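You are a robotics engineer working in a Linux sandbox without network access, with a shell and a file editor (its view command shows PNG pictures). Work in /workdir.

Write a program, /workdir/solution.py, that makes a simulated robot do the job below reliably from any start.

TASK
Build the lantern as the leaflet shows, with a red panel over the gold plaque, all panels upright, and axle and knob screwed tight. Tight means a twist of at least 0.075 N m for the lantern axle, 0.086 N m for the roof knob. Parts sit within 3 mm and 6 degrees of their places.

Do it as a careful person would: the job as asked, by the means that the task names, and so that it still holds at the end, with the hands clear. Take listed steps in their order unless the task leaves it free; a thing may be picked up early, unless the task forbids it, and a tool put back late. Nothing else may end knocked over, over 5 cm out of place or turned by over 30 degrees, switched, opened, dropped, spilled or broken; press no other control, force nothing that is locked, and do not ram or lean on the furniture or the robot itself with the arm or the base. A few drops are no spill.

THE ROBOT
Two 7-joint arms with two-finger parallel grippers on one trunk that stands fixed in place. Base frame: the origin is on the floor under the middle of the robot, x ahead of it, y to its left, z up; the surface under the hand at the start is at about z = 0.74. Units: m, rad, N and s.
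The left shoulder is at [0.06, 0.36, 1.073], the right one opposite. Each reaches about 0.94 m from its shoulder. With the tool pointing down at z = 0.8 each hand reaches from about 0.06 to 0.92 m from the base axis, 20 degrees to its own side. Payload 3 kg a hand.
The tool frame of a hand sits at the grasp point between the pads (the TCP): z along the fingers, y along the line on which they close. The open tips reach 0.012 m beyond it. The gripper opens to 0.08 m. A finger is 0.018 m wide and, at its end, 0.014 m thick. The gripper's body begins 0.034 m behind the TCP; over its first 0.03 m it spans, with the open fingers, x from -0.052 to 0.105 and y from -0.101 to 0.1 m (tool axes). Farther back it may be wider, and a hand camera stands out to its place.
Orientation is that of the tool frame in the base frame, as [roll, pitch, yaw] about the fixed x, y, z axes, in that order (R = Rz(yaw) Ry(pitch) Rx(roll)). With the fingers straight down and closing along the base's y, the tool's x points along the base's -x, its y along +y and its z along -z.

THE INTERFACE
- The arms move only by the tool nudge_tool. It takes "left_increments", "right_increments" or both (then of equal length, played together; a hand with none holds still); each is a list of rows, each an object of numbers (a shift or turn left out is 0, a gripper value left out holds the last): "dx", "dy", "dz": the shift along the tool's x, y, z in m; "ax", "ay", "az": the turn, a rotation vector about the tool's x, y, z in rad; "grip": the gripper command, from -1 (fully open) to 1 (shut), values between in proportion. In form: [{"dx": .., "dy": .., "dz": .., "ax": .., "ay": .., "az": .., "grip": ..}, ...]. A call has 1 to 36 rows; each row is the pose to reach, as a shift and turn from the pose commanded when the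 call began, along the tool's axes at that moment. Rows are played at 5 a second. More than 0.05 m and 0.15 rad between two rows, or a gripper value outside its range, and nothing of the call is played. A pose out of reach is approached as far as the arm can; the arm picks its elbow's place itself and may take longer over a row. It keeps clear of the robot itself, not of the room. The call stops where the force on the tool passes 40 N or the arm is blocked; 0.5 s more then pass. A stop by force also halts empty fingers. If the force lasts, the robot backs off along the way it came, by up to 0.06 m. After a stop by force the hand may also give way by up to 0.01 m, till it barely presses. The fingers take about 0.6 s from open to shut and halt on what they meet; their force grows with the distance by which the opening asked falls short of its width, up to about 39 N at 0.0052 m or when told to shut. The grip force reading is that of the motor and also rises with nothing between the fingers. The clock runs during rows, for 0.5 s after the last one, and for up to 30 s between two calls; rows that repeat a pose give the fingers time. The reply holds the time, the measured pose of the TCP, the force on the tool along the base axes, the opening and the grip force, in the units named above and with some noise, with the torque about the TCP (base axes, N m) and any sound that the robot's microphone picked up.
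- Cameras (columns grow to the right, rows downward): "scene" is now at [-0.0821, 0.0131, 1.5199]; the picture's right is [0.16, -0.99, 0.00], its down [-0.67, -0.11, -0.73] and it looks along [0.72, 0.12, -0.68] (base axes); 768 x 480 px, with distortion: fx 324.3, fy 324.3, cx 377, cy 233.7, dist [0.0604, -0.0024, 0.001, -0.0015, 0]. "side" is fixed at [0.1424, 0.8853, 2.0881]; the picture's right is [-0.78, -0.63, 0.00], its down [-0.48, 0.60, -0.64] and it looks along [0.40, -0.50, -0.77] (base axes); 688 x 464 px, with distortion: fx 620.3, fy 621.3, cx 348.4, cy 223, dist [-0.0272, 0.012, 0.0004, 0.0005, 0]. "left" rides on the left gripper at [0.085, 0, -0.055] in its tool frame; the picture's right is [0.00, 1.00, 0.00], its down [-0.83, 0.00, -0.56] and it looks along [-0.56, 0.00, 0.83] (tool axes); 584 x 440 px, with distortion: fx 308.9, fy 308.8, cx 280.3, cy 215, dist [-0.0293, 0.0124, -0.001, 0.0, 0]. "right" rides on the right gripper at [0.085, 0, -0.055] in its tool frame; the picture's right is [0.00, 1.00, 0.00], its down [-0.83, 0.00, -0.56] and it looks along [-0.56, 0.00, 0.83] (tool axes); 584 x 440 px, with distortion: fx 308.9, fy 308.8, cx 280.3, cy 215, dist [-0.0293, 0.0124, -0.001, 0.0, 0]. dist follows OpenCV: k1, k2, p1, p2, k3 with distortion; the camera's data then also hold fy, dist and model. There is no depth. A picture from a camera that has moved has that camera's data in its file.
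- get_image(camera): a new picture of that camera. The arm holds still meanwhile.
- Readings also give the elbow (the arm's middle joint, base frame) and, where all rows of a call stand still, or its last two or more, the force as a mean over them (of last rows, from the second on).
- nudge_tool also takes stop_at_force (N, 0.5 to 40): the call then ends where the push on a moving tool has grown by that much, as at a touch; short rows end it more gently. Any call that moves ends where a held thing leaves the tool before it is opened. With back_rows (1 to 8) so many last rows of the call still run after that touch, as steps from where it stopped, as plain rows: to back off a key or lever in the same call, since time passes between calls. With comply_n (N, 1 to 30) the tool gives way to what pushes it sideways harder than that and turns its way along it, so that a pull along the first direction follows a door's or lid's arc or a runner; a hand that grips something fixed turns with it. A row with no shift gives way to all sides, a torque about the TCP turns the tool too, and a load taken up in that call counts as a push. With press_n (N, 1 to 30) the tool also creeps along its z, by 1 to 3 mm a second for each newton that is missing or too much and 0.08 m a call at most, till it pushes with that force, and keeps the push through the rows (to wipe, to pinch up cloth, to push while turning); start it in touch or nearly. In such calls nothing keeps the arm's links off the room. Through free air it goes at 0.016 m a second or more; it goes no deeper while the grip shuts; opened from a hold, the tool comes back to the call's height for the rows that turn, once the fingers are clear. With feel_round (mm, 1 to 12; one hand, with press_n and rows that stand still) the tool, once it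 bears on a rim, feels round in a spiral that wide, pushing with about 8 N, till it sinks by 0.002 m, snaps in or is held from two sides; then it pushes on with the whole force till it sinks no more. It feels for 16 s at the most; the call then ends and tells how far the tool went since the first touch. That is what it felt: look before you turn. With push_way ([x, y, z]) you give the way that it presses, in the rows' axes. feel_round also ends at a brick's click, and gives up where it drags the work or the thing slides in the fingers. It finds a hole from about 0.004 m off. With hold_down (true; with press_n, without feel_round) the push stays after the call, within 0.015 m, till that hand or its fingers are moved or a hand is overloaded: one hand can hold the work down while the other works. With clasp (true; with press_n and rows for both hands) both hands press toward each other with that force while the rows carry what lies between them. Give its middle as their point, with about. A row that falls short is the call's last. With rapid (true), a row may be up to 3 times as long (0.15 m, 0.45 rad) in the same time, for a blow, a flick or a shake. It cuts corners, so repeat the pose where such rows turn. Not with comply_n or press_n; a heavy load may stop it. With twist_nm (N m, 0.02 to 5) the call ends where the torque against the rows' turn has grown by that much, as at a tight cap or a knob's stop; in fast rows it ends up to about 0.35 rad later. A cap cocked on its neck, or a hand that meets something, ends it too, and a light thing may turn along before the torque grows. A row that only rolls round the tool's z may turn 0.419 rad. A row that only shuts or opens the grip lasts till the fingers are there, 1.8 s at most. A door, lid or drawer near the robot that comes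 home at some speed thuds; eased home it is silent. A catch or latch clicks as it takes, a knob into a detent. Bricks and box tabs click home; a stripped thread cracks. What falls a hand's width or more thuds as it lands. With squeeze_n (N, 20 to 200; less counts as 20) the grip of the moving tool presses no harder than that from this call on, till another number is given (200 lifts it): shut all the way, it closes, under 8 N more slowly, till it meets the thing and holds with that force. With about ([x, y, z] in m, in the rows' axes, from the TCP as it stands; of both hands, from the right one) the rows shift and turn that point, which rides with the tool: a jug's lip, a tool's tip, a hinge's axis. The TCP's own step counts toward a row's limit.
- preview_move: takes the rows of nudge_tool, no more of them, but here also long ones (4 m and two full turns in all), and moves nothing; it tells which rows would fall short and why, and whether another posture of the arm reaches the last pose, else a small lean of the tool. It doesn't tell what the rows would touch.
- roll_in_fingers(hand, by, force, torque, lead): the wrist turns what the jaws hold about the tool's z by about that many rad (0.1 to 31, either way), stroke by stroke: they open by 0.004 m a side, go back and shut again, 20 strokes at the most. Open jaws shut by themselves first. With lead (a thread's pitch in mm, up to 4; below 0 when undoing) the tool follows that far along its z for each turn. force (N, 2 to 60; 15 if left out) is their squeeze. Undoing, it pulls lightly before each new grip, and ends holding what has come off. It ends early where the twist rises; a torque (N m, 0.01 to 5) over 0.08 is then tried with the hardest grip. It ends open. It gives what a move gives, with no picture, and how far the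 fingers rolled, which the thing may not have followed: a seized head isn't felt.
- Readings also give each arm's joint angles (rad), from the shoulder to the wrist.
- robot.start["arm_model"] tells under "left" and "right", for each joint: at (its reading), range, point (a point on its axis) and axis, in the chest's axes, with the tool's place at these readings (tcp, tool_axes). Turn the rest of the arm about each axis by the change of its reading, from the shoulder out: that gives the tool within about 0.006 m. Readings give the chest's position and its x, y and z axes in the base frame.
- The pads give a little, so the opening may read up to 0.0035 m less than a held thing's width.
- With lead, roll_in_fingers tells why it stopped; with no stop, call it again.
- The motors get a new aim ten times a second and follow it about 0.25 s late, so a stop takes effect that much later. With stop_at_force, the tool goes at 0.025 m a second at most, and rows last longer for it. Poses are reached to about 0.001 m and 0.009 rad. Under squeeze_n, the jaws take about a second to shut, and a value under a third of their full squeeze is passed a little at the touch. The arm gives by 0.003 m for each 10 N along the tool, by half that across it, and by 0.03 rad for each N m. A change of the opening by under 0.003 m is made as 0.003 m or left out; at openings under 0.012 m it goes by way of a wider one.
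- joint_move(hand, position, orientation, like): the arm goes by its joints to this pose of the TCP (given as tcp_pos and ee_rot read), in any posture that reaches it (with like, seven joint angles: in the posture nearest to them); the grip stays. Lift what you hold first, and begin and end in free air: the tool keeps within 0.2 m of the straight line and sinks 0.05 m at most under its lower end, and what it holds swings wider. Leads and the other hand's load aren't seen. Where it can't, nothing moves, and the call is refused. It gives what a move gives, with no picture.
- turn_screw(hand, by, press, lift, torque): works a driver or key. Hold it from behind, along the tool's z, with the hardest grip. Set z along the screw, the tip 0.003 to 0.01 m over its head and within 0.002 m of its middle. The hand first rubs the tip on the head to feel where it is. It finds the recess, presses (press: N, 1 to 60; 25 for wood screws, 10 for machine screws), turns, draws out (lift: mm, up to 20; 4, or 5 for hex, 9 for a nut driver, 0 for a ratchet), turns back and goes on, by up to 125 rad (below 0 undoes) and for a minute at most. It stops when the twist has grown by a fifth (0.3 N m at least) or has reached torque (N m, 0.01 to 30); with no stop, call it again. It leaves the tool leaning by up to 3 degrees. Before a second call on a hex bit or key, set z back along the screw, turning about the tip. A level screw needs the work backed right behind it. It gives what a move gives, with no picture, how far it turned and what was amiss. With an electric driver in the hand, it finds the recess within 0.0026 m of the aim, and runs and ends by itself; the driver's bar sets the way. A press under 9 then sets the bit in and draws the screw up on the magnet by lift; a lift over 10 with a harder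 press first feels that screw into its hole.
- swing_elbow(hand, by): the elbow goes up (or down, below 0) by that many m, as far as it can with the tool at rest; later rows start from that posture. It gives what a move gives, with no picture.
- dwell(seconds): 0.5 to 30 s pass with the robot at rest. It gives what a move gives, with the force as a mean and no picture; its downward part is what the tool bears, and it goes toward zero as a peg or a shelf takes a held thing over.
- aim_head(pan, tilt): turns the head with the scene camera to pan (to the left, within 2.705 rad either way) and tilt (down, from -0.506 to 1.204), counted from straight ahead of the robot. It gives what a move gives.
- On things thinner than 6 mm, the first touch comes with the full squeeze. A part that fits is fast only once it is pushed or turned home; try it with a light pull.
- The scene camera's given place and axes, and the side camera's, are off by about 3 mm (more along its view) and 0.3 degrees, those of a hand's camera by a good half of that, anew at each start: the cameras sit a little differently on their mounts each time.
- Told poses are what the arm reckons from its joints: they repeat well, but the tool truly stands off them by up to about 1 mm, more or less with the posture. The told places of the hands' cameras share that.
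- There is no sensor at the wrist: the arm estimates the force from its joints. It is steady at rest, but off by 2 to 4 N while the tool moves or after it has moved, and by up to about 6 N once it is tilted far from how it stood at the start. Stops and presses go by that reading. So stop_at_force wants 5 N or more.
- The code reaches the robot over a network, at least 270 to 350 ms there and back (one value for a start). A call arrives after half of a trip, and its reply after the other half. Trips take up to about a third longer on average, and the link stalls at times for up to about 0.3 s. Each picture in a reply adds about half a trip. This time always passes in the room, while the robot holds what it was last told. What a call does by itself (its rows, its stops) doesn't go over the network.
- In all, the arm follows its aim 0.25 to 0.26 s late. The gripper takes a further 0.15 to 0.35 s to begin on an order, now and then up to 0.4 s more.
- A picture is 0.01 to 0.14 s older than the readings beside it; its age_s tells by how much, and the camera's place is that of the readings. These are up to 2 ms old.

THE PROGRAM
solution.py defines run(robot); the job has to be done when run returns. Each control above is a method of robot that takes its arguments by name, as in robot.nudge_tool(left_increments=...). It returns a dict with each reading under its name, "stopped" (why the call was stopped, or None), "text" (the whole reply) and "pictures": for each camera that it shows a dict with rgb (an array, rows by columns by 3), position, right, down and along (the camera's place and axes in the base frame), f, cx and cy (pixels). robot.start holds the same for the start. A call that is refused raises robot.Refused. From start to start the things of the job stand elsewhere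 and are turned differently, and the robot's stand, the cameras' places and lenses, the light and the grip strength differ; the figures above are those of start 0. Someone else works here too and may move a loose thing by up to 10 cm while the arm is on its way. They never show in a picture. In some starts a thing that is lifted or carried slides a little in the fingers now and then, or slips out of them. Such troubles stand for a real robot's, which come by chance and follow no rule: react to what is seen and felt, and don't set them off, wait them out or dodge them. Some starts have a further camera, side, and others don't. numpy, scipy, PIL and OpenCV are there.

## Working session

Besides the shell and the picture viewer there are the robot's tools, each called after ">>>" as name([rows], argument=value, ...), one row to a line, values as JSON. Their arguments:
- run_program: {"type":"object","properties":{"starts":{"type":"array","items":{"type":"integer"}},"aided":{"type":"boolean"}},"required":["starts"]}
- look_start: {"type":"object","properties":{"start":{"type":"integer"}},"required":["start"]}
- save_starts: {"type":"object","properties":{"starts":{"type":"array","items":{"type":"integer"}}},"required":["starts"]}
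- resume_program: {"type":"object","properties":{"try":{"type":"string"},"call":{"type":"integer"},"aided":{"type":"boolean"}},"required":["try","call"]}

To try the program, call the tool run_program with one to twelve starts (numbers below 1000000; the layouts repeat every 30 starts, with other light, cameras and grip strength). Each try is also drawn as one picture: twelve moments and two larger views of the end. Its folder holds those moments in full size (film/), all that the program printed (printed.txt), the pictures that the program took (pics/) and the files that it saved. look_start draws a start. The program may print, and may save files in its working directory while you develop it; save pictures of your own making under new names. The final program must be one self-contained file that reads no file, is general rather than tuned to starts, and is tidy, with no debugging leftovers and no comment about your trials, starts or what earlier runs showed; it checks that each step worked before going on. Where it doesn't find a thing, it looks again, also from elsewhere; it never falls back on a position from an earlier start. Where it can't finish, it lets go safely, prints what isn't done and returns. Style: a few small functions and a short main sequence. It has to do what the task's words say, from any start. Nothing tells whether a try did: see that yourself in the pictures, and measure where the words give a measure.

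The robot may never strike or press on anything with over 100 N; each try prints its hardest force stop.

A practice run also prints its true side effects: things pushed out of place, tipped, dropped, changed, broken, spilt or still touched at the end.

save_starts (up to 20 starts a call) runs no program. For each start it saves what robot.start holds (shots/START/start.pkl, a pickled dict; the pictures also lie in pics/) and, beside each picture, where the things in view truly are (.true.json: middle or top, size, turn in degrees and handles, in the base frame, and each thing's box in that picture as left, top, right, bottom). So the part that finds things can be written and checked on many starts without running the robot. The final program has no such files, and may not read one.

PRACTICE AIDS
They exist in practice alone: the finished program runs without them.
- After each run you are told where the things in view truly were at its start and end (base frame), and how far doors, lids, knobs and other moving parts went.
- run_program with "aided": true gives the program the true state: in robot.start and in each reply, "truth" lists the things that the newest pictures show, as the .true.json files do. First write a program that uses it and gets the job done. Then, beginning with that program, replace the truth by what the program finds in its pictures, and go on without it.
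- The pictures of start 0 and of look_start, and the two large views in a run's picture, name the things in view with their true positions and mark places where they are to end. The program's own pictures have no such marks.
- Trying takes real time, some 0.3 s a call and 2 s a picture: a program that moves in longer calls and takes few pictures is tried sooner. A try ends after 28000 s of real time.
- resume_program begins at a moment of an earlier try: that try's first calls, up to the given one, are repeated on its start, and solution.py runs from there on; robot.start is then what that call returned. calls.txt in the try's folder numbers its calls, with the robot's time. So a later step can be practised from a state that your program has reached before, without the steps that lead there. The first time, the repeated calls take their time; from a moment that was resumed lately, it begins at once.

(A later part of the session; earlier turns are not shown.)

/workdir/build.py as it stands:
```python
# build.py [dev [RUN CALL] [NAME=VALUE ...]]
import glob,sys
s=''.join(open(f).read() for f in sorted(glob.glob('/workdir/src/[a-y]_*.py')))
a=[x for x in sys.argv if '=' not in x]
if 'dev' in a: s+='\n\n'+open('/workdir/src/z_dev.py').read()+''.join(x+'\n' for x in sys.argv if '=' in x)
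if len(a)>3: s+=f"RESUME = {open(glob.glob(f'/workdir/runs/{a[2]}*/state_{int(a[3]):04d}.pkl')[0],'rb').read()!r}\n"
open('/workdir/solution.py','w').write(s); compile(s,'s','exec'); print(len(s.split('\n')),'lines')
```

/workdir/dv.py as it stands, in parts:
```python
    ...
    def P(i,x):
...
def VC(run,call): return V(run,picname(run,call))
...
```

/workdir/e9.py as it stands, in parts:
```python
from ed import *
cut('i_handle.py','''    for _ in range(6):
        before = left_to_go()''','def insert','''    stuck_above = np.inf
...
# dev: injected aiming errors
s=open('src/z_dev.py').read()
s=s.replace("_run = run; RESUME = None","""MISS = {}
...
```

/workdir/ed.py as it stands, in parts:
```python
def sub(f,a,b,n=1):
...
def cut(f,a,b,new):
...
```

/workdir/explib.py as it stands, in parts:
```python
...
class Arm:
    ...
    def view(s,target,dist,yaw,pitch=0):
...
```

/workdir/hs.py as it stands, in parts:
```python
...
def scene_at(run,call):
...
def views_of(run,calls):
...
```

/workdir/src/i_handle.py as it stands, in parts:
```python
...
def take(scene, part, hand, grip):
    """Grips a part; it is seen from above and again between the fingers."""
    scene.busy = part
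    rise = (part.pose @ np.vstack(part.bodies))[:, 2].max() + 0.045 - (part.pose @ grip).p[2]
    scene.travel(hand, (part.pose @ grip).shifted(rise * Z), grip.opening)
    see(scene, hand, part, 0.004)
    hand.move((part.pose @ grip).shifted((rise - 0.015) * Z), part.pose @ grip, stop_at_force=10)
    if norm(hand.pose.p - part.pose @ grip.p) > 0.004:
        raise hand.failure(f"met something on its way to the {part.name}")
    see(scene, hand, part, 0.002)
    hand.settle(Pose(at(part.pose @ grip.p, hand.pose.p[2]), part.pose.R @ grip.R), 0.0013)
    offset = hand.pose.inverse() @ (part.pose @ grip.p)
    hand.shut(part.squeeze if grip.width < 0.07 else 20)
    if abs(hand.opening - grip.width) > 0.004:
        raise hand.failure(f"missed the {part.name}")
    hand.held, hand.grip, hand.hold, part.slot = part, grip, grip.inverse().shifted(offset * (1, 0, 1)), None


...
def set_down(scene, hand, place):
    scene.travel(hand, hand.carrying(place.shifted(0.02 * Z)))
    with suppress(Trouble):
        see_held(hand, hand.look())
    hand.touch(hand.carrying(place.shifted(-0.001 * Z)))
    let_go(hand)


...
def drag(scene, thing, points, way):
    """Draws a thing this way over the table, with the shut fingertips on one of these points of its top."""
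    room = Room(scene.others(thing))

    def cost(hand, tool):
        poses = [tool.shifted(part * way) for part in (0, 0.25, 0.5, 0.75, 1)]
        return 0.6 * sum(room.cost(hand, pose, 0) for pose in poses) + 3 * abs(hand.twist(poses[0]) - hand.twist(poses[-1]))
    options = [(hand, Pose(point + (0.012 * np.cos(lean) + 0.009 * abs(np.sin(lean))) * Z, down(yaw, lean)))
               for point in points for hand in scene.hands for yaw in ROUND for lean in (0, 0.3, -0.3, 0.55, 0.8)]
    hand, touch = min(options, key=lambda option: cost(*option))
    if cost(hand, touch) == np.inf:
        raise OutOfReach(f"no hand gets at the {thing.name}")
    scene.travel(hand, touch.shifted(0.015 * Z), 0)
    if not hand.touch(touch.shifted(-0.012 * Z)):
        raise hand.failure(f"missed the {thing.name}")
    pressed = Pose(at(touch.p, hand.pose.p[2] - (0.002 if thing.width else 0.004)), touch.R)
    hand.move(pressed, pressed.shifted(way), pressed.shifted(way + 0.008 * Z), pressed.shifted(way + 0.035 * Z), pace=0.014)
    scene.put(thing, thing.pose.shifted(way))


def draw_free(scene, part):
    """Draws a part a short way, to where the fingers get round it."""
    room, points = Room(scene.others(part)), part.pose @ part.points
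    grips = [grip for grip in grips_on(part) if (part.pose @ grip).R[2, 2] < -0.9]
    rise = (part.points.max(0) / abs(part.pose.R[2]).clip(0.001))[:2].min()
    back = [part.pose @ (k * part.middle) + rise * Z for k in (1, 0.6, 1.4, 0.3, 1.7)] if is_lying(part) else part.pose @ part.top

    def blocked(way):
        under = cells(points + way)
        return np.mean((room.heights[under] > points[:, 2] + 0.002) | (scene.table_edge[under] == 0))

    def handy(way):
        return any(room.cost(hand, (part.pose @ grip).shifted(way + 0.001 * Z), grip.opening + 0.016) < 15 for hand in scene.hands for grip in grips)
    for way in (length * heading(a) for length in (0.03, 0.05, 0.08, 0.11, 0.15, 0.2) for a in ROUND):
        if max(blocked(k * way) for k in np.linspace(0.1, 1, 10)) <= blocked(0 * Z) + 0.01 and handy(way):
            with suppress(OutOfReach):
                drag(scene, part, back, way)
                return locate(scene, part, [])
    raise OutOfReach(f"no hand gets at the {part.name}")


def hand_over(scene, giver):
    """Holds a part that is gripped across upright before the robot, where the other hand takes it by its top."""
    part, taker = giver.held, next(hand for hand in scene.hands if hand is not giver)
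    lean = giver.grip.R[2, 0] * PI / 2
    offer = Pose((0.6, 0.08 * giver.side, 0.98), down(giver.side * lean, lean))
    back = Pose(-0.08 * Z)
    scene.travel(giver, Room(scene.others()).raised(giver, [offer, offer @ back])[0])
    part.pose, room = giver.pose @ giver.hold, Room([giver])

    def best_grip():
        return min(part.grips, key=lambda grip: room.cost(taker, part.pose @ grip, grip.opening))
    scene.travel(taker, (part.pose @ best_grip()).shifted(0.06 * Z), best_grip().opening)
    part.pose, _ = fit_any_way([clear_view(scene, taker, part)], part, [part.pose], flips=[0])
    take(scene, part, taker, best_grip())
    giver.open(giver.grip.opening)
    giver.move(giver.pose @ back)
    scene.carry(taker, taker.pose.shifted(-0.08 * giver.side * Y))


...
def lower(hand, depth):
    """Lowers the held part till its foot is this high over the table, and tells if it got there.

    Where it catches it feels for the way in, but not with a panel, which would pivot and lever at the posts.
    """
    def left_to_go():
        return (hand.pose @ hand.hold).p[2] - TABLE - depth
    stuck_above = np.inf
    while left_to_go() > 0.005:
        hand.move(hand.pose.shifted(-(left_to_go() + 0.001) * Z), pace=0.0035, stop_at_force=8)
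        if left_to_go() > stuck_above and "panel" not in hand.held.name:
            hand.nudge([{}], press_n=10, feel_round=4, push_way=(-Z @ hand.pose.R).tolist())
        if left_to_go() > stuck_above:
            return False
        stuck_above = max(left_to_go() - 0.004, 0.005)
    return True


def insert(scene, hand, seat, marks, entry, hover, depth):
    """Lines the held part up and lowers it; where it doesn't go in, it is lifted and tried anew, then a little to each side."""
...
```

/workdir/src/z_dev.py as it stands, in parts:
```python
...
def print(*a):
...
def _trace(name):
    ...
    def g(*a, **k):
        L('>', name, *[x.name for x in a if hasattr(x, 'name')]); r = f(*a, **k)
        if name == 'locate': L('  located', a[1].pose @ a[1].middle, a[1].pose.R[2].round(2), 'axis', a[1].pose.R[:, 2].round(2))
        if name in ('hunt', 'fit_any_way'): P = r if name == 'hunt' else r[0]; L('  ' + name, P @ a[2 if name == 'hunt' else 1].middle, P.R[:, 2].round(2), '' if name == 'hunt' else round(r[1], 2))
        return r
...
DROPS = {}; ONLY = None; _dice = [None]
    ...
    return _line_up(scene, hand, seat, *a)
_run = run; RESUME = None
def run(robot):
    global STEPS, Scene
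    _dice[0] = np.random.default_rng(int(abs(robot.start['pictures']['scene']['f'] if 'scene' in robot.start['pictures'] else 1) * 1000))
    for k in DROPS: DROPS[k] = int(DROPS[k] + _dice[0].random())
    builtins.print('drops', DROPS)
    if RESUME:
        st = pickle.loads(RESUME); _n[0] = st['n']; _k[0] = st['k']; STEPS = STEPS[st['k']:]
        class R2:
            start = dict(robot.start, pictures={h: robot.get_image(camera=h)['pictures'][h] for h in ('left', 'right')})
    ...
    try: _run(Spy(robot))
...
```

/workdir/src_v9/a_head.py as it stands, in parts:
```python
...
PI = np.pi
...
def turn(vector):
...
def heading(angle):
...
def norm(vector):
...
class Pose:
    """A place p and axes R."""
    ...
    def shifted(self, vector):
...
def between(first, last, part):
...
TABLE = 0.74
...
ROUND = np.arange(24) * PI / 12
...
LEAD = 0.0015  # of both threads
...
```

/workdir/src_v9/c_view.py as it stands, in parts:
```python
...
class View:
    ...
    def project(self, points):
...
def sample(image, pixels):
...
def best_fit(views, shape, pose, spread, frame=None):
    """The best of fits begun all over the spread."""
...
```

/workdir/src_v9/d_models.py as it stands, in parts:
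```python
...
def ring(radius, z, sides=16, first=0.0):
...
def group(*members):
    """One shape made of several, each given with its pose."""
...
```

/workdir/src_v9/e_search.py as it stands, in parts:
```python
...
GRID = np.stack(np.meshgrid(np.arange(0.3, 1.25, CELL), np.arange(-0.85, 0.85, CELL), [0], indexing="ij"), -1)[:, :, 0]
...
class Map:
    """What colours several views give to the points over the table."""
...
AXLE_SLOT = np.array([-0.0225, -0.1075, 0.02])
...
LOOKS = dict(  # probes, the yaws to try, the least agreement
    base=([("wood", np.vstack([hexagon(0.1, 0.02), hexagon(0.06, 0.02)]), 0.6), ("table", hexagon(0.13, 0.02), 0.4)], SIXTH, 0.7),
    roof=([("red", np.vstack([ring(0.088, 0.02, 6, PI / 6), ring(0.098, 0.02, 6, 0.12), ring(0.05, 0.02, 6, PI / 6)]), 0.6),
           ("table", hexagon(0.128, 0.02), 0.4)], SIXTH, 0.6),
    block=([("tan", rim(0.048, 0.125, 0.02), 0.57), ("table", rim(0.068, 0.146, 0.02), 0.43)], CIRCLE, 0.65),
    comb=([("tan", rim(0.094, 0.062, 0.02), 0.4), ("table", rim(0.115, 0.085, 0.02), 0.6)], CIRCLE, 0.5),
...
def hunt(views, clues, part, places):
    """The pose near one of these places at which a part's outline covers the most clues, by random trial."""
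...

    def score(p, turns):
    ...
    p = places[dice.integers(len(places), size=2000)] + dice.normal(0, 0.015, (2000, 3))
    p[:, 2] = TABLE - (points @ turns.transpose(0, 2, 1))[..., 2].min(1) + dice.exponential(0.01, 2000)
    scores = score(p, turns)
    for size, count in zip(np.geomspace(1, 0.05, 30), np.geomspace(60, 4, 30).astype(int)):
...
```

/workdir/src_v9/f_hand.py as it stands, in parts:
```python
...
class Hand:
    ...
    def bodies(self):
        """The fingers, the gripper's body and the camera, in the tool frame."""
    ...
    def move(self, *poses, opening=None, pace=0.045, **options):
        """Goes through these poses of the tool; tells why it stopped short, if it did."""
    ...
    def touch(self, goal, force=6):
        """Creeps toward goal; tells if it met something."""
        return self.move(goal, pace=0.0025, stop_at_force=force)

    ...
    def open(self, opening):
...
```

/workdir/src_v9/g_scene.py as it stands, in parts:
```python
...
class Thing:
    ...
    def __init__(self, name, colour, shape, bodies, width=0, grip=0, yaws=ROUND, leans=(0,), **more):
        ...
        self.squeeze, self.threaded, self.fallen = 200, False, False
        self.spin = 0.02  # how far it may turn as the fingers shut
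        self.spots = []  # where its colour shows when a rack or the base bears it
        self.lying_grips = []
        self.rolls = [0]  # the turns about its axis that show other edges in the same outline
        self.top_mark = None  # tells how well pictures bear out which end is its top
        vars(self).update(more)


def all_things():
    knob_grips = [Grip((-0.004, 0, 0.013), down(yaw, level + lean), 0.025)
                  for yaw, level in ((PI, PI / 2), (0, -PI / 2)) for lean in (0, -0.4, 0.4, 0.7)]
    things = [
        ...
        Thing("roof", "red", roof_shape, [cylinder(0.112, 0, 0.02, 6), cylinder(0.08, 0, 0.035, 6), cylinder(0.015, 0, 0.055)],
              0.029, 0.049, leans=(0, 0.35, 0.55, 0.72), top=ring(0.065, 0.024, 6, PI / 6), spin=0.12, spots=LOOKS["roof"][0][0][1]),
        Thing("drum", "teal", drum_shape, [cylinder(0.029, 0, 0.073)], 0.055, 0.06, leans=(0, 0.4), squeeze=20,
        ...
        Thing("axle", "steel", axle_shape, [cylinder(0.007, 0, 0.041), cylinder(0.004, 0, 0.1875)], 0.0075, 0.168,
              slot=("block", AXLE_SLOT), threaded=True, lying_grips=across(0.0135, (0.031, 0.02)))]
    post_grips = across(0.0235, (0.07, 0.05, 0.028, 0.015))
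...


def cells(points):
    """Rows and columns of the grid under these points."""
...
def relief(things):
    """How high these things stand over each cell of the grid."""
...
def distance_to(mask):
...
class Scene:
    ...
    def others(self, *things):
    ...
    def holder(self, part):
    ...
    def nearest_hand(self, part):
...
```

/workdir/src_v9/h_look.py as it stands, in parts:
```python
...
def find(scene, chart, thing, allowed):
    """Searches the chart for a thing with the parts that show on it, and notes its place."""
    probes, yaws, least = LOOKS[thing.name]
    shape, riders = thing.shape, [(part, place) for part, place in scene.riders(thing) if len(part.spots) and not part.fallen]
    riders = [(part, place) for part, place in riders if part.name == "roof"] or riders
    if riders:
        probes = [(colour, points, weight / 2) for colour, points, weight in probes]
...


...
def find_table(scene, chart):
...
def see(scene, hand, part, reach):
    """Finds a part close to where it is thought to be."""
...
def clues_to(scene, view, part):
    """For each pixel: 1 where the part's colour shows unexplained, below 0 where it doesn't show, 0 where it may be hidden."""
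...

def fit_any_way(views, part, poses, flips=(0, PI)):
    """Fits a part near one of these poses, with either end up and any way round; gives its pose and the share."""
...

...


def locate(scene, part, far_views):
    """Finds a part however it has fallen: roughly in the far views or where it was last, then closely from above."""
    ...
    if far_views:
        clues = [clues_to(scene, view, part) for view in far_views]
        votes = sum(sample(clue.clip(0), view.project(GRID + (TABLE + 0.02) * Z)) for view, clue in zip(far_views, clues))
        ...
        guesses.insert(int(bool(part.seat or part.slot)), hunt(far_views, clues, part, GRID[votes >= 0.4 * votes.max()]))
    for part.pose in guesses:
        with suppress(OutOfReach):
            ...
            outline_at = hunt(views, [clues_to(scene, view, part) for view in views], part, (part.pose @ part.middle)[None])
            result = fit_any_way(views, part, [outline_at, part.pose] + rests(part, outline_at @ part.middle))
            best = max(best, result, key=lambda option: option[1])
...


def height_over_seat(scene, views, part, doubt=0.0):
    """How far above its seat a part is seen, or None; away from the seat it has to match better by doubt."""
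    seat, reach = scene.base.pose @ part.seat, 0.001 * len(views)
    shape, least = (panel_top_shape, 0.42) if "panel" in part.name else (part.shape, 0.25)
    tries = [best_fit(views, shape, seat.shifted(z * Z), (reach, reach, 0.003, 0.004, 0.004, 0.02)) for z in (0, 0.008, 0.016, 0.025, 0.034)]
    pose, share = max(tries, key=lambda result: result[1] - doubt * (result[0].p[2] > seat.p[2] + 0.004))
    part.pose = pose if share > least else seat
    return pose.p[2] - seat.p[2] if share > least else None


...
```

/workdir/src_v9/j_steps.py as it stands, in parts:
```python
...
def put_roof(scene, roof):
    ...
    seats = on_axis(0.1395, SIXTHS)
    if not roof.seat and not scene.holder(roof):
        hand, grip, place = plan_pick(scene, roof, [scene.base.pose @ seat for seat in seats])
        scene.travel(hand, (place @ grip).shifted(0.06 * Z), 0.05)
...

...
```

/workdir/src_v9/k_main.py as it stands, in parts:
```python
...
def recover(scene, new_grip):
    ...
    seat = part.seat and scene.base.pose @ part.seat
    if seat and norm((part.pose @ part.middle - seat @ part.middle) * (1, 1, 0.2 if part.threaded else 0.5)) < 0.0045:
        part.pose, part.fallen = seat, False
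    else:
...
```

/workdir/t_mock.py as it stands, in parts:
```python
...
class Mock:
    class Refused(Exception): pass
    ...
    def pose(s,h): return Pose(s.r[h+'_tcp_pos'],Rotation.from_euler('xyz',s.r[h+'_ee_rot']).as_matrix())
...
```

```bash
cd /workdir; python - <<'E'
from ed import *
# roof: slack, tilt, rim height
sub('g_scene.py',"""        self.spin = 0.02  # how far it may turn as the fingers shut
""","""        self.spin = 0.02  # how far it may turn as the fingers shut
        self.slack = 0.005  # from how far above its place it finds its own way down
        self.rock = 0.004  # how far it may tilt on the lantern
""")
sub('g_scene.py',"""top=ring(0.065, 0.024, 6, PI / 6), spin=0.12, spots=LOOKS["roof"][0][0][1]),""",
"""top=ring(0.065, 0.024, 6, PI / 6), spin=0.12, slack=0.012, rock=0.02,
              spots=LOOKS["roof"][0][0][1]),""")
sub('g_scene.py',"""slot=("block", AXLE_SLOT), threaded=True, lying""","""slot=("block", AXLE_SLOT), threaded=True, slack=0.007, lying""")
sub('g_scene.py',"""        vars(self).update(more)
""","""        vars(self).update(more)

    def rise_over(self, seat):
        \"\"\"How much higher its main body reaches than it would on this seat.\"\"\"
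        return (self.pose @ self.bodies[0])[:, 2].max() - (seat @ self.bodies[0])[:, 2].max()
""")
sub('h_look.py',"""(reach, reach, 0.003, 0.004, 0.004, 0.02)) for z in (0, 0.008, 0.016, 0.025, 0.034)]""","""spread) for z in (0, 0.008, 0.016, 0.025, 0.034)]""")
sub('h_look.py',"""    seat, reach = scene.base.pose @ part.seat, 0.001 * len(views)
""","""    seat, spread = scene.base.pose @ part.seat, (0.001 * len(views), 0.001 * len(views), 0.003, part.rock, part.rock, 0.02)
""")
sub('h_look.py',"return pose.p[2] - seat.p[2] if share > least else None","return part.rise_over(seat) if share > least else None")
sub('i_handle.py',"while left_to_go() > 0.005:","while left_to_go() > hand.held.slack:")
sub('i_handle.py',"max(left_to_go() - 0.004, 0.005)","max(left_to_go() - 0.004, hand.held.slack)")
sub('k_main.py',"""    if seat and norm((part.pose @ part.middle - seat @ part.middle) * (1, 1, 0.2 if part.threaded else 0.5)) < 0.0045:
""","""    if seat and norm((part.pose @ part.middle - seat @ part.middle)[:2]) < 0.0045 and abs(part.rise_over(seat)) < (0.02 if part.threaded else 0.006):
""")
sub('h_look.py',"""    shape, riders = thing.shape, [(part, place) for part, place in scene.riders(thing) if len(part.spots) and not part.fallen]
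    riders = [(part, place) for part, place in riders if part.name == "roof"] or riders
""","""    shape, riders = thing.shape, ([(part, place) for part, place in scene.riders(thing) if part.name == "roof"]
                                  or [(part, place) for part, place in scene.riders(thing) if len(part.spots) and not part.fallen])
""")
# gentler touch
sub('f_hand.py',"pace=0.0025, stop_at_force=force","pace=0.0013, stop_at_force=force")
sub('i_handle.py',"""    hand.move(pressed, pressed.shifted(way), pressed""","""    ramp = [between(hand.pose, pressed, part) for part in (0.25, 0.5, 0.75, 1)]
    hand.move(*ramp, pressed.shifted(way), pressed""")
# second look in take
sub('i_handle.py',"""    see(scene, hand, part, 0.002)
""","""    with suppress(Trouble):
        see(scene, hand, part, 0.002)
""")
# draw_free
sub('i_handle.py',"""    for way in (length * heading(a) for length in (0.03, 0.05, 0.08, 0.11, 0.15, 0.2) for a in ROUND):
""","""    gap, ways = distance_to(room.heights > 0).clip(0, 0.05), [length * heading(a) for length in (0.03, 0.05, 0.08, 0.11, 0.15, 0.2) for a in ROUND]
    for way in sorted(ways, key=lambda way: norm(way) - 1.5 * gap[cells(points + way)].mean()):
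""")
E
grep -n "def screw" -A14 src/i_handle.py
```

```text
265:def screw(scene, part):
266-    """Rolls a part down its thread till, on its seat, it takes the full twist or the hardest grip turns it no deeper."""
267-    hand, heights, rolled, firm = scene.nearest_hand(part), [], 0, False
268-    for _ in range(10):
269-        heights.append(height_over_seat(scene, views_round(scene, hand, part), part))
270-        if heights[-1] is None:
271-            raise Trouble(f"the {part.name} isn't seen on its thread")
272-        if len(heights) > 2 and max(heights[-2:]) < 0.0025 and (firm or heights[-2] - heights[-1] < LEAD * (rolled / (2 * PI) - 1)):
273-            return
274-        rolled, firm = roll(scene, hand, part, 16 if heights[-1] > 0.001 else 11)
275-    raise Trouble(f"the {part.name} doesn't get tight")
276-
277-
```

```bash
cd /workdir; python - <<'E'
from ed import *
cut('h_look.py','def fit_any_way(','def locate(','''def fit_any_way(scene, views, part, poses, flips=(0, PI)):
    """Fits a part near one of these poses, with either end up and any way round; gives its pose and the share."""
    chart, spread = Map(views), (0.003, 0.003, 0.003, 0.04, 0.04, 0.15 if len(part.rolls) > 1 else 0.04)
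    twins = [other.pose @ other.middle for other in scene.others(part) if other.colour == part.colour]

    def closely(pose):
        pose, share = best_fit(views, part.shape, pose, spread, pose @ Pose(part.middle))
        return pose, share * all(norm(pose @ part.middle - twin) > 0.012 for twin in twins)

    def merit(result):
        return result[1] + 0.05 * result[0].R[2, 2] + (0.5 * part.top_mark(chart, result[0]) if part.top_mark and result[1] else 0)
    ways = [pose @ Pose(part.middle, turn(flip * Y) @ turn(roll * Z)) @ Pose(-part.middle)
            for pose in poses for flip in flips for roll in part.rolls]
    pose, _ = max(map(closely, ways), key=merit)
    return closely(closely(pose)[0])


def far_guess(scene, views, part):
    """Where a part lies by these far views: on the table, or higher up against other things."""
    clues, spots, votes = [clues_to(scene, view, part) for view in views], [], []
    support = cv2.dilate(relief(scene.others(part, scene.things["leaflet"])), np.ones((21, 21))).clip(TABLE)
    for z in TABLE + np.array([0.02, 0.08, 0.14]):
        shows = sum(sample(clue.clip(0), view.project(GRID + z * Z)) for view, clue in zip(views, clues))
        votes.append(cv2.blur(shows, (3, 3)) * (scene.table_edge > 0) * (z < support + 0.065))
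        spots.append(GRID + (z - 0.02) * Z)
    return hunt(views, clues, part, np.array(spots)[np.array(votes) >= 0.4 * np.max(votes)])


''')
cut('h_look.py','''        clues = [clues_to(scene, view, part) for view in far_views]''','''    for part.pose in guesses:''','''        guesses.insert(int(bool(part.seat or part.slot)), far_guess(scene, far_views, part))
''')
sub('h_look.py','fit_any_way(views, part, [outline_at','fit_any_way(scene, views, part, [outline_at')
sub('i_handle.py','fit_any_way([clear_view','fit_any_way(scene, [clear_view')
sub('e_search.py',"""    p[:, 2] = TABLE - (points @ turns.transpose(0, 2, 1))[..., 2].min(1) + dice.exponential(0.01, 2000)
""","""    p[:, 2] = np.maximum(p[:, 2], TABLE - (points @ turns.transpose(0, 2, 1))[..., 2].min(1) + dice.exponential(0.01, 2000))
""")
sub('z_dev.py',"a[2 if name == 'hunt' else 1].middle","a[2].middle")
sub('i_handle.py',"""    hand, heights, rolled, firm = scene.nearest_hand(part), [], 0, False
    for _ in range(10):
""","""    hand, heights, rolled, firm, stalls = scene.nearest_hand(part), [], 0, False, 0
    while stalls < 3 and len(heights) < 10:
""")
sub('i_handle.py',"""        if len(heights) > 2 and max(heights[-2:]) < 0.0025 and (firm or heights[-2] - heights[-1] < LEAD * (rolled / (2 * PI) - 1)):
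            return
""","""        if len(heights) > 2 and (firm or heights[-2] - heights[-1] < LEAD * (rolled / (2 * PI) - 1)):
            if max(heights[-2:]) < 0.0025:
                return
            stalls += 1
""")
sub('j_steps.py',"""    if not roof.seat and not scene.holder(roof):
""","""    if not scene.holder(roof) and norm((roof.pose.p - scene.base.pose.p)[:2]) > 0.05:
""")
E
cat > t31.py <<'E'
from hs import *
import re,os
def cases():
    for run in sorted(os.listdir('runs')):
        if run<'028' or not os.path.exists(f'runs/{run}/log.txt'): continue
        pics=[];cur=None;seen=set()
        for l in open(f'runs/{run}/log.txt'):
            m=re.match(r'\[(\d+) \d+s\] (.*)',l)
            if not m: continue
            c,t=int(m.group(1)),m.group(2).strip()
            if t.startswith('pic'): pics.append((c,t.split()[1]))
            if t.startswith('> locate'):
                cur=None
                if pics[-1][1]=='scene' and all(p[1]!='scene' for p in pics[-7:-1]): cur=dict(run=run,c=c,part=t[9:],far=[p[0] for p in pics[-7:-1]],n=len(pics))
            if cur and (t.startswith('located') or "can't be found" in t):
                cur['at']=np.array([float(x) for x in re.findall(r'-?[\d.]+',t)[:3]]) if t[0]=='l' else None
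                cur['close']=[p[0] for p in pics[cur['n']:]]
                key=(cur['part'],None if cur['at'] is None else tuple(cur['at'].round(2)))
                if key not in seen: seen.add(key); yield cur
                cur=None
def scene_for(x):
    run,c=x['run'],x['c']; sc=scene_at(run,c); views=views_of(run,x['far']); chart=Map(views+[VC(run,c)]); find_table(sc,chart); part=sc.things[x['part']]; part.fallen=True; found=[]
    for thing in map(sc.things.get,LOOKS):
        if thing.seat or thing.fallen: continue
        if find(sc,chart,thing,(sc.table_edge>0)&(relief(found)==0)) or thing.pose: found.append(thing)
    return sc,views,part
def old(sc,views,part):
    clues=[clues_to(sc,v,part) for v in views]
    votes=sum(sample(clue.clip(0),view.project(GRID+(TABLE+0.02)*Z)) for view,clue in zip(views,clues))
    votes=cv2.blur(votes,(3,3))*(sc.table_edge>0)
    return hunt(views,clues,part,GRID[votes>=0.4*votes.max()])
def one(x):
    try:
        sc,views,part=scene_for(x); a=old(sc,views,part)@part.middle; P=far_guess(sc,views,part); b=P@part.middle
        return f"{x['run']} {x['c']} {x['part']:14} was {None if x['at'] is None else x['at'].round(3)} old {a.round(3)} new {b.round(3)} {P.R[:,2].round(2)} "+('' if x['at'] is None else '%.0f %.0f'%(1e3*norm(a-x['at']),1e3*norm(b-x['at'])))
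    except Exception as e: return f"{x['run']} {x['c']} {e!r}"
if __name__=='__main__':
    from multiprocessing import Pool
    C=list(cases()); print(len(C))
    for r in Pool(2).imap(one,C): print(r,flush=True)
E
time timeout 570 python t31.py
```

```text
51
028_start102 37 knob           was [ 0.545 -0.023  0.752] old [ 0.542 -0.025  0.758] new [ 0.542 -0.026  0.757] [-0.02 -0.01  1.  ] 7 7
028_start102 78 knob           was [ 0.476 -0.402  0.752] old [ 0.476 -0.402  0.76 ] new [ 0.475 -0.403  0.76 ] [0.   0.36 0.93] 7 8
028_start102 132 knob           was [ 0.506 -0.345  0.752] old [ 0.508 -0.344  0.759] new [ 0.507 -0.345  0.759] [0.08 0.25 0.97] 8 7
028_start102 202 axle           was [ 0.991 -0.077  0.831] old [0.665 0.266 0.767] new [0.665 0.261 0.757] [-0.04 -0.99 -0.11] 477 475
028_start102 227 axle           was [ 1.002 -0.075  0.829] old [0.662 0.262 0.779] new [ 0.804 -0.414  0.833] [-0.1   0.2   0.98] 481 393
028_start102 249 axle           was [ 1.006 -0.074  0.83 ] old [ 0.806 -0.413  0.833] new [0.665 0.264 0.758] [-0.02 -0.99 -0.14] 394 486
028_start102 292 axle           was [ 0.995 -0.076  0.833] old [0.664 0.257 0.761] new [0.664 0.262 0.763] [-0.01 -0.98 -0.21] 475 478
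028_start79 75 knob           was [0.616 0.328 0.752] old [0.614 0.324 0.76 ] new [0.615 0.327 0.759] [-0.08 -0.22  0.97] 9 7
028_start79 151 knob           was [ 0.652 -0.241  0.756] old [ 0.651 -0.236  0.76 ] new [ 0.651 -0.239  0.759] [-0.06  0.21  0.98] 6 4
028_start90 135 drum           was [0.608 0.698 0.776] old [0.604 0.684 0.786] new [0.604 0.684 0.786] [-0.13 -0.37  0.92] 17 17
029_start120 289 yellow panel 1 was [0.589 0.014 0.832] old [0.592 0.008 0.835] new [0.584 0.021 0.833] [-0.03 -0.1   0.99] 7 9
029_start132 133 post 1         was [0.575 0.27  0.817] old [0.575 0.272 0.815] new [0.575 0.272 0.815] [ 0.01 -0.03  1.  ] 3 3
029_start132 216 post 4         was [0.771 0.157 0.752] old [0.769 0.153 0.753] new [0.769 0.154 0.752] [-0.03 -1.    0.01] 4 4
031_start107 34 drum           was [ 0.691 -0.287  0.776] old [ 0.689 -0.287  0.777] new [ 0.689 -0.287  0.777] [-0.02  0.02  1.  ] 2 2
031_start107 77 lamp           was [ 0.743 -0.256  0.751] old [ 0.74  -0.258  0.754] new [ 0.738 -0.257  0.758] [ 0.24 -0.17  0.96] 4 9
031_start107 137 axle           was [ 0.98  -0.252  0.747] old [0.573 0.093 0.835] new [0.573 0.091 0.834] [-0.01  0.02  1.  ] 540 539
031_start107 159 axle           was [ 0.967 -0.258  0.768] old [0.573 0.093 0.834] new [0.573 0.094 0.834] [-0.01  0.03  1.  ] 532 532
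031_start107 183 axle           was [ 0.966 -0.258  0.763] old [0.573 0.091 0.834] new [0.573 0.091 0.834] [-0.01  0.02  1.  ] 530 530
031_start117 35 drum           was [0.727 0.471 0.776] old [0.725 0.47  0.778] new [0.725 0.47  0.777] [-0.02 -0.02  1.  ] 3 3
031_start117 81 lamp           was [ 0.818 -0.268  0.751] old [ 0.817 -0.265  0.762] new [ 0.817 -0.265  0.762] [ 0.4  -0.2   0.89] 12 11
031_start117 132 axle           was [0.586 0.174 0.834] old [0.586 0.172 0.835] new [0.586 0.173 0.834] [-0.   -0.01  1.  ] 2 1
031_start117 194 axle           was None old [0.518 0.143 0.772] new [0.523 0.137 0.767] [ 0.59 -0.79  0.14] 
031_start117 264 axle           was [0.539 0.119 0.758] old [0.519 0.142 0.767] new [0.519 0.142 0.769] [ 0.6  -0.79  0.14] 31 32
031_start117 300 axle           was [0.519 0.144 0.765] old [0.52  0.14  0.768] new [0.52  0.141 0.773] [-0.6   0.79 -0.13] 5 9
031_start91 73 axle           was [0.579 0.123 0.853] old [0.572 0.146 0.854] new [0.575 0.142 0.854] [ 0.06 -0.19  0.98] 24 19
031_start91 170 lamp           was [ 0.588 -0.088  0.775] old [ 0.588 -0.089  0.778] new [ 0.587 -0.089  0.779] [-0.23  0.43  0.87] 4 5
031_start91 262 drum           was [0.666 0.478 0.776] old [0.667 0.477 0.778] new [0.667 0.477 0.778] [-0.04  0.01  1.  ] 2 2
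031_start98 65 axle           was [0.663 0.224 0.834] old [ 0.595 -0.047  0.761] new [ 0.595 -0.045  0.761] [0.2  0.97 0.15] 289 287
031_start98 170 axle           was [0.666 0.222 0.834] old [ 0.595 -0.047  0.764] new [ 0.595 -0.046  0.761] [0.2  0.97 0.14] 288 287
031_start98 238 axle           was None old [ 0.596 -0.044  0.763] new [ 0.594 -0.047  0.766] [0.2  0.96 0.2 ] 
031_start98 268 axle           was [0.677 0.216 0.834] old [ 0.595 -0.047  0.764] new [ 0.595 -0.046  0.763] [0.2  0.97 0.11] 285 284
032_start139 32 drum           was [0.734 0.138 0.776] old [0.732 0.137 0.777] new [0.732 0.137 0.777] [-0.02  0.01  1.  ] 2 2
032_start139 179 post 3         was [0.798 0.184 0.752] old [0.802 0.184 0.752] new [0.801 0.184 0.752] [-0.98 -0.22 -0.  ] 3 3
032_start139 273 post 4         was [0.76  0.324 0.818] old [0.759 0.323 0.829] new [0.76  0.323 0.829] [-0.08 -0.07  0.99] 11 11
032_start139 353 red panel 1    was [ 0.778 -0.196  0.809] old [0.581 0.011 0.815] new [ 0.582 -0.002  0.815] [-0.08  0.23  0.97] 285 275
032_start139 388 red panel 2    was [ 0.778 -0.196  0.808] old [ 0.782 -0.195  0.811] new [ 0.781 -0.196  0.811] [-0.05  0.    1.  ] 5 5
032_start139 423 red panel 3    was [ 0.83  -0.18   0.809] old [ 0.834 -0.182  0.81 ] new [ 0.835 -0.182  0.809] [-0.01  0.03  1.  ] 5 6
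032_start150 48 knob           was [0.806 0.41  0.752] old [0.803 0.4   0.76 ] new [0.803 0.399 0.76 ] [-0.26 -0.67  0.7 ] 13 13
032_start150 122 axle           was [0.717 0.177 0.747] old [0.715 0.17  0.749] new [0.715 0.17  0.748] [ 0.37 -0.93 -0.04] 8 8
032_start150 334 red panel 1    was [ 0.721 -0.147  0.81 ] old [0.592 0.086 0.822] new [0.591 0.086 0.822] [-0.02  0.18  0.98] 266 267
032_start150 391 red panel 1    was None old [0.609 0.094 0.827] new [0.609 0.095 0.827] [-0.05  0.47  0.88] 
032_start152 48 knob           was [ 0.684 -0.146  0.752] old [ 0.682 -0.143  0.763] new [ 0.684 -0.143  0.762] [-0.04  0.3   0.95] 11 10
032_start152 102 knob           was [ 0.658 -0.128  0.752] old [ 0.658 -0.125  0.76 ] new [ 0.659 -0.125  0.76 ] [0.04 0.32 0.95] 9 8
032_start162 47 knob           was [ 0.608 -0.138  0.752] old [ 0.608 -0.138  0.759] new [ 0.608 -0.139  0.759] [-0.18  0.16  0.97] 7 7
032_start162 222 axle           was [0.68  0.133 0.834] old [0.677 0.131 0.834] new [0.678 0.13  0.834] [-0.01  0.01  1.  ] 4 3
032_start162 294 axle           was [ 0.614 -0.002  0.856] old [0.669 0.267 0.748] new [0.664 0.263 0.768] [-0.02 -0.97 -0.24] 295 284
032_start162 386 post 1         was [0.561 0.22  0.832] old [0.561 0.22  0.832] new [0.56  0.222 0.831] [ 0.01 -0.04  1.  ] 0 2
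032_start162 708 roof           was [0.885 0.161 0.768] old [0.887 0.162 0.772] new [0.887 0.162 0.772] [0.04 0.01 1.  ] 5 5
032_start162 839 knob           was [0.614 0.001 0.952] old [ 0.644 -0.091  0.753] new [ 0.644 -0.09   0.753] [-0.89 -0.43 -0.18] 221 221
032_start162 1129 knob           was [ 0.603 -0.001  0.952] old [ 0.609 -0.1    0.752] new [ 0.607 -0.1    0.753] [0.95 0.32 0.06] 223 222
032_start162 1321 knob           was [0.595 0.001 0.952] old [ 0.572 -0.096  0.752] new [ 0.577 -0.097  0.753] [ 0.99  0.11 -0.12] 223 222
real	5m49.542s
user	11m21.674s
sys	0m2.780s
```

```bash
cd /workdir; python - <<'E'
from ed import *
cut('h_look.py','def far_guess(','def locate(','''def far_guess(scene, views, part):
    """Where a part lies, roughly, by these far views."""
    clues = [clues_to(scene, view, part) for view in views]
    votes = sum(sample(clue.clip(0), view.project(GRID + (TABLE + 0.02) * Z)) for view, clue in zip(views, clues))
    votes = cv2.blur(votes, (3, 3)) * (scene.table_edge > 0)
    return hunt(views, clues, part, GRID[votes >= 0.4 * votes.max()])


''')
sub('e_search.py',"np.maximum(p[:, 2], TABLE - (points @ turns.transpose(0, 2, 1))[..., 2].min(1) + dice.exponential(0.01, 2000))","TABLE - (points @ turns.transpose(0, 2, 1))[..., 2].min(1) + dice.exponential(0.01, 2000)")
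E
grep -E "hunt|fit_any_way \[|pic|located" runs/032_start139/log.txt | awk -F'[][ ]' '$2>=353 && $2<=369' | cut -c1-150; echo; grep -E "hunt|fit_any_way \[|pic|located" runs/032_start150/log.txt | awk -F'[][ ]' '($2>=334 && $2<=349)||($2>=391&&$2<=406)' | cut -c1-150
```

```text
[353 990s] pic scene
[353 990s] > hunt red panel 1
[353 990s]   hunt [0.581  0.0004 0.8126] [ 0.04 -0.26  0.96] 
[356 1011s] pic left
[358 1015s] pic left
[361 1024s] pic left
[361 1024s] > hunt red panel 1
[361 1024s]   hunt [0.615  0.0063 0.8473] [-0.01 -0.56  0.83] 
[361 1024s]   fit_any_way [0.608  0.0102 0.852 ] [ 0.02 -0.6   0.8 ] 0.21
[364 1038s] pic right
[366 1042s] pic right
[369 1050s] pic right
[369 1050s] > hunt red panel 1
[369 1050s]   hunt [ 0.7765 -0.1955  0.8073] [0.06 0.02 1.  ] 
[369 1050s]   fit_any_way [ 0.7776 -0.1955  0.8087] [0.04 0.01 1.  ] 0.62
[369 1050s]   located [ 0.7776 -0.1955  0.8087] [ 0.   -0.04  1.  ] axis [0.04 0.01 1.  ]

[334 930s] pic scene
[334 930s] > hunt red panel 1
[334 930s]   hunt [0.592  0.087  0.8178] [-0.02  0.17  0.99] 
[337 952s] pic left
[339 956s] pic left
[342 965s] pic left
[342 965s] > hunt red panel 1
[342 965s]   hunt [0.5915 0.0856 0.8234] [-0.03  0.2   0.98] 
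[342 965s]   fit_any_way [0.5907 0.0809 0.8243] [-0.02  0.25  0.97] 0.46
[345 977s] pic right
[347 982s] pic right
[349 986s] pic right
[349 986s] > hunt red panel 1
[349 986s]   hunt [ 0.7192 -0.1472  0.8089] [0.05 0.01 1.  ] 
[349 986s]   fit_any_way [ 0.7206 -0.147   0.81  ] [0.03 0.01 1.  ] 0.53
[349 986s]   located [ 0.7206 -0.147   0.81  ] [-0.01  0.03  1.  ] axis [0.03 0.01 1.  ]
[391 1073s] pic scene
[391 1073s] > hunt red panel 1
[391 1073s]   hunt [0.6098 0.0945 0.8255] [-0.04  0.47  0.88] 
[394 1094s] pic left
[396 1101s] pic left
[399 1111s] pic left
[399 1111s] > hunt red panel 1
[399 1111s]   hunt [0.6028 0.0961 0.8248] [-0.18  0.47  0.86] 
[399 1111s]   fit_any_way [0.6003 0.0956 0.8289] [-0.14  0.47  0.87] 0.33
[401 1118s] pic left
[403 1123s] pic left
[406 1131s] pic left
[406 1131s] > hunt red panel 1
[406 1131s]   hunt [0.604  0.0962 0.8268] [-0.19  0.47  0.86] 
[406 1131s]   fit_any_way [0.6008 0.0947 0.8289] [-0.15  0.51  0.85] 0.29
```

```bash
cd /workdir; sed -n 1,200p t_mock.py | cut -c1-220
```

```text
# kinematic mock: catches python errors and counts rows.  t_mock.py DROP_RATE N...
import sys; RATE=float(sys.argv.pop(1))
src=open('t_plan.py').read().split("def P(")[0]; exec(src)
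import inspect, builtins, collections
MOST=99; TRUE={}; STAT=collections.Counter()
def where(): return [f.function for f in inspect.stack()[3:9]]
class Mock:
    class Refused(Exception): pass
    def __init__(s,n):
        s.start=pickle.load(open(f'shots/{n}/start.pkl','rb')); s.r=dict(s.start); s.t=0; s.n=0; s.pics=0; s.dice=np.random.default_rng(n)
        s.mount={h:s.pose(h).inverse()@View(s.start['pictures'][h]).camera for h in('left','right')}
    def pose(s,h): return Pose(s.r[h+'_tcp_pos'],Rotation.from_euler('xyz',s.r[h+'_ee_rot']).as_matrix())
    def get_image(s,camera):
        p=dict(s.start['pictures'][camera]); s.pics+=1
        if camera in s.mount: c=s.pose(camera)@s.mount[camera]; p.update(position=c.p,right=c.R[:,0],down=c.R[:,1],along=c.R[:,2])
        return dict(s.r,pictures={camera:p})
    def dwell(s,seconds): s.t+=seconds; return dict(s.r,stopped=None)
    def nudge_tool(s,**k):
        h='left' if 'left_increments' in k else 'right'; rows=k[h+'_increments']; P0=last=s.pose(h); assert 1<=len(rows)<=36; s.n+=1
        H=[x for x in SC.hands if x.name==h][0]; O=[x for x in SC.hands if x is not H][0]; w=H.side*H.angles[6]; dist=0; said=set(); st=inspect.stack(); fn=[f.function for f in st]
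        hts=relief([t for t in SC.others(SC.busy) if t.name!='leaflet']); s.r['stopped']=None
        def say(k,*a):
            if k not in said: said.add(k); builtins.print('  ',k,h,*a,fn[3:9])
        for r in rows:
            P=P0@Pose([r.get(a,0) for a in('dx','dy','dz')],turn([r.get(a,0) for a in('ax','ay','az')]))
            assert norm(P.p-last.p)<=.05 and norm(rotvec(P.R@last.R.T))<=.15,(norm(P.p-last.p),norm(rotvec(P.R@last.R.T))); dist+=norm(P.p-last.p); last=P; w=H.twist(P,w)
            if abs(w+H.side*PI/4)>2.86: say('wrist out',round(w,2))
            if H.bend(P)<-.52: say('bent',P.p,round(H.bend(P),2))
            if H.stretch(P)>.7194 and 'look_over' not in fn: say('stretched',P.p)
            if 'grip' in r: s.r[h+'_opening']=(1-r['grip'])*.04
            pts=H.body(P,s.r[h+'_opening'])
            if (pts[:,2]<hts[cells(pts)]-.002).any() and 'drag' not in fn: say('hits',P.p,[t.name for t in SC.others(SC.busy) if (pts[:,2]<relief([t])[cells(pts)]-.002).any()])
            gap=norm(pts[:,None]-O.body(O.pose,O.opening)).min()
            if gap<.012: say('hands meet',P.p,round(gap,3))
            if H.held and 'carry' in fn and s.dice.random()<RATE/25*.3**STAT[H.held.name] and STAT['drops']<MOST and not (H.held.name in('roof','lamp')):
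                part=H.held; STAT[part.name]+=1; STAT['drops']+=1; gapm=distance_to(relief(SC.others(part))>0)
                for _ in range(1000):
                    mid=at(P.p+s.dice.normal(0,.06,3),TABLE); R=turn(s.dice.uniform(0,7)*Z)@turn(PI/2*X)@turn((s.dice.uniform(0,7) if 'panel' not in part.name else 0)*Z)
                    T=at_rest(part,Pose(mid,R)@Pose(-part.middle)); c=cells(T@part.points)
                    if gapm[c].min()>0 and SC.table_edge[c].min()>0: break
                TRUE[part.name]=T; s.r[h+'_opening']=0; s.r['stopped']='the held thing left the tool'; builtins.print('  drop',part.name,mid.round(2)); break
        s.t+=.9+(dist/.025 if 'stop_at_force' in k else len(rows)/5)
        if st[3].function=='take' and st[2].function=='shut': s.r[h+'_opening']=st[3].frame.f_locals['grip'].width
        s.r[h+'_tcp_pos']=P.p; s.r[h+'_ee_rot']=Rotation.from_matrix(P.R).as_euler('xyz'); s.r[h+'_joint angles']=[0]*6+[w*H.side]
        if 'drag' in fn and 'touch' in fn: s.r['stopped']='changed by'; s.r[h+'_tcp_pos']=P.p+.012*Z; STAT['drags']+=1
        return dict(s.r)
    def joint_move(s,hand,position,orientation,like):
        s.t+=5; builtins.print('  joint_move',hand,np.round(position,2),where()); s.r[hand+'_tcp_pos']=position; s.r[hand+'_ee_rot']=orientation; s.r[hand+'_joint angles']=[0]*6+[like[6]]; return dict(s.r,stopped=None)
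    def roll_in_fingers(s,**k): s.t+=k['by']*4; return dict(s.r,**{'fingers rolled':k['by']})
def see_lantern(*a): pass
def best_fit(views,shape,pose,*a,**k):
    fit(views,shape,pose,*a,reaches=(2,)); return pose,.8
def fit_knob(views,knob,middle): return (Pose(at(knob.pose.p,TABLE+.0122),turn(bearing(knob.pose.R[:,2])*Z)@LYING) if knob.pose.R[2,2]<.7 else standing(at(knob.pose.p,TABLE))),.8
def fit_any_way(views,part,poses,flips=0): return poses[0],.8
def hunt(views,clues,part,places):
    if part.name in TRUE: part.pose=TRUE.pop(part.name)
    return part.pose
def survey(scene,all_round=False):
    for hand,spot in sorted(zip(scene.hands,LOOKOUTS[0]),key=lambda m:abs(m[0].pose.p[1])-abs(m[1][1])): scene.cross(hand,hand.within_reach(Pose((*spot,1.12),down(0,.35))),None if hand.held else .08)
    return [h.look() for h in scene.hands]
STEPS=[(a,b,survey if 'finding' in a else c) for a,b,c in STEPS]
_S=Scene
def print(*a):
    if a[0]!='done:' and 'left the tool' not in str(a[-1]): builtins.print(*[str(x)[:100] for x in a])
for n in map(int,sys.argv[1:]):
    Scene=_S; SC=setup(n); m=Mock(n); SC.robot=m; STAT.clear()
    for h in SC.hands: h.robot=m
    Scene=lambda r:SC
    t=time.time(); run(m); print(n,'calls',m.n,'pics',m.pics,'sim time',round(m.t),'cpu',round(time.time()-t),'drops',STAT['drops'],'drags',STAT['drags'])
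```

```bash
cd /workdir; sed -i 's/def fit_any_way(views,part,poses,flips=0)/def fit_any_way(scene,views,part,poses,flips=0)/' t_mock.py; (timeout 400 python t_mock.py 0.15 1 2 3 5 6 > tmp/m1.txt 2>&1 &  timeout 400 python t_mock.py 0 7 8 9 10 11 12 14 > tmp/m2.txt 2>&1; wait); cut -c1-200 tmp/m1.txt tmp/m2.txt
```

```text
/workdir/src/f_hand.py:113: UserWarning: Gimbal lock detected. Setting third angle to zero since it is not possible to uniquely determine all angles.
  stopped = self.nudge(rows, **options)
/workdir/src/f_hand.py:173: UserWarning: Gimbal lock detected. Setting third angle to zero since it is not possible to uniquely determine all angles.
  self.nudge([{"grip": float(1 - min(opening, 0.08) / 0.04)}])
  drop post 5 [0.68 0.25 0.74]
trouble: the post 5 has slipped out of the fingers
  drop yellow panel 3 [ 0.55 -0.29  0.74]
trouble: the yellow panel 3 has slipped out of the fingers
1 calls 278 pics 125 sim time 971 cpu 31 drops 2 drags 1
  drop red panel 3 [ 0.59 -0.22  0.74]
trouble: the red panel 3 has slipped out of the fingers
2 calls 254 pics 114 sim time 906 cpu 30 drops 1 drags 2
  drop post 3 [0.69 0.32 0.74]
trouble: the post 3 has slipped out of the fingers
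  drop post 6 [0.7  0.17 0.74]
trouble: the post 6 has slipped out of the fingers
  drop red panel 1 [0.81 0.03 0.74]
trouble: the red panel 1 has slipped out of the fingers
  drop red panel 3 [ 0.91 -0.17  0.74]
trouble: the red panel 3 has slipped out of the fingers
trouble: no hand gets at the red panel 3
trouble: no hand gets at the red panel 3
trouble: no hand gets at the red panel 3
trouble: no hand gets at the red panel 3
trouble: no hand gets at the red panel 3
trouble: no hand gets at the red panel 3
trouble: no hand gets at the red panel 3
Stopped: no success in 8 tries. Not done: red panel on side 5, yellow panel on side 2, yellow panel on side 4, yellow panel on side 6, roof, k
3 calls 295 pics 118 sim time 920 cpu 36 drops 4 drags 2
  drop drum [0.79 0.59 0.74]
trouble: the drum has slipped out of the fingers
  drop knob [ 0.5  -0.11  0.74]
trouble: the knob has slipped out of the fingers
  drop axle [0.59 0.23 0.74]
trouble: the axle has slipped out of the fingers
  drop red panel 1 [0.7  0.1  0.74]
trouble: the red panel 1 has slipped out of the fingers
  drop red panel 2 [0.7  0.08 0.74]
trouble: the red panel 2 has slipped out of the fingers
  drop red panel 2 [0.69 0.22 0.74]
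trouble: the red panel 2 has slipped out of the fingers
5 calls 400 pics 171 sim time 1428 cpu 56 drops 6 drags 5
  drop yellow panel 3 [ 0.72 -0.52  0.74]
trouble: the yellow panel 3 has slipped out of the fingers
6 calls 256 pics 118 sim time 888 cpu 26 drops 1 drags 1
7 calls 223 pics 105 sim time 797 cpu 24 drops 0 drags 1
8 calls 235 pics 108 sim time 843 cpu 27 drops 0 drags 1
9 calls 234 pics 108 sim time 840 cpu 26 drops 0 drags 1
10 calls 222 pics 104 sim time 815 cpu 25 drops 0 drags 1
11 calls 225 pics 104 sim time 812 cpu 24 drops 0 drags 1
12 calls 217 pics 101 sim time 784 cpu 24 drops 0 drags 1
14 calls 236 pics 108 sim time 860 cpu 27 drops 0 drags 1
```

```bash
cd /workdir; python - <<'E'
from ed import *
sub('z_dev.py',"_run = run; RESUME = None","""_recover = recover; CAP = 1900
def recover(scene, new_grip):
    if _n[1] > CAP: raise scene.robot.Refused('dev time cap')
    return _recover(scene, new_grip)
_run = run; RESUME = None""")
sub('z_dev.py',"    builtins.print('drops', DROPS)\n","")
E
cp -r src src_v10; python build.py dev; tail -5 solution.py; grep -n "^DROPS\|^MISS" solution.py
```

```text
1749 lines
        top = un(st['edge']); sc.table_edge = distance_to(~top) + .01 * top; sc.bare = un(st['bare']); Scene = lambda r: sc
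    if ONLY: STEPS = [s for s in STEPS if __import__('re').search(ONLY, s[0])]
    try: _run(Spy(robot))
    except Exception: L(traceback.format_exc()); raise
    finally: builtins.print('end at call', _n[0], 'time', _n[1])
1708:DROPS = {}; ONLY = None; _dice = [None]
1720:MISS = {}
```

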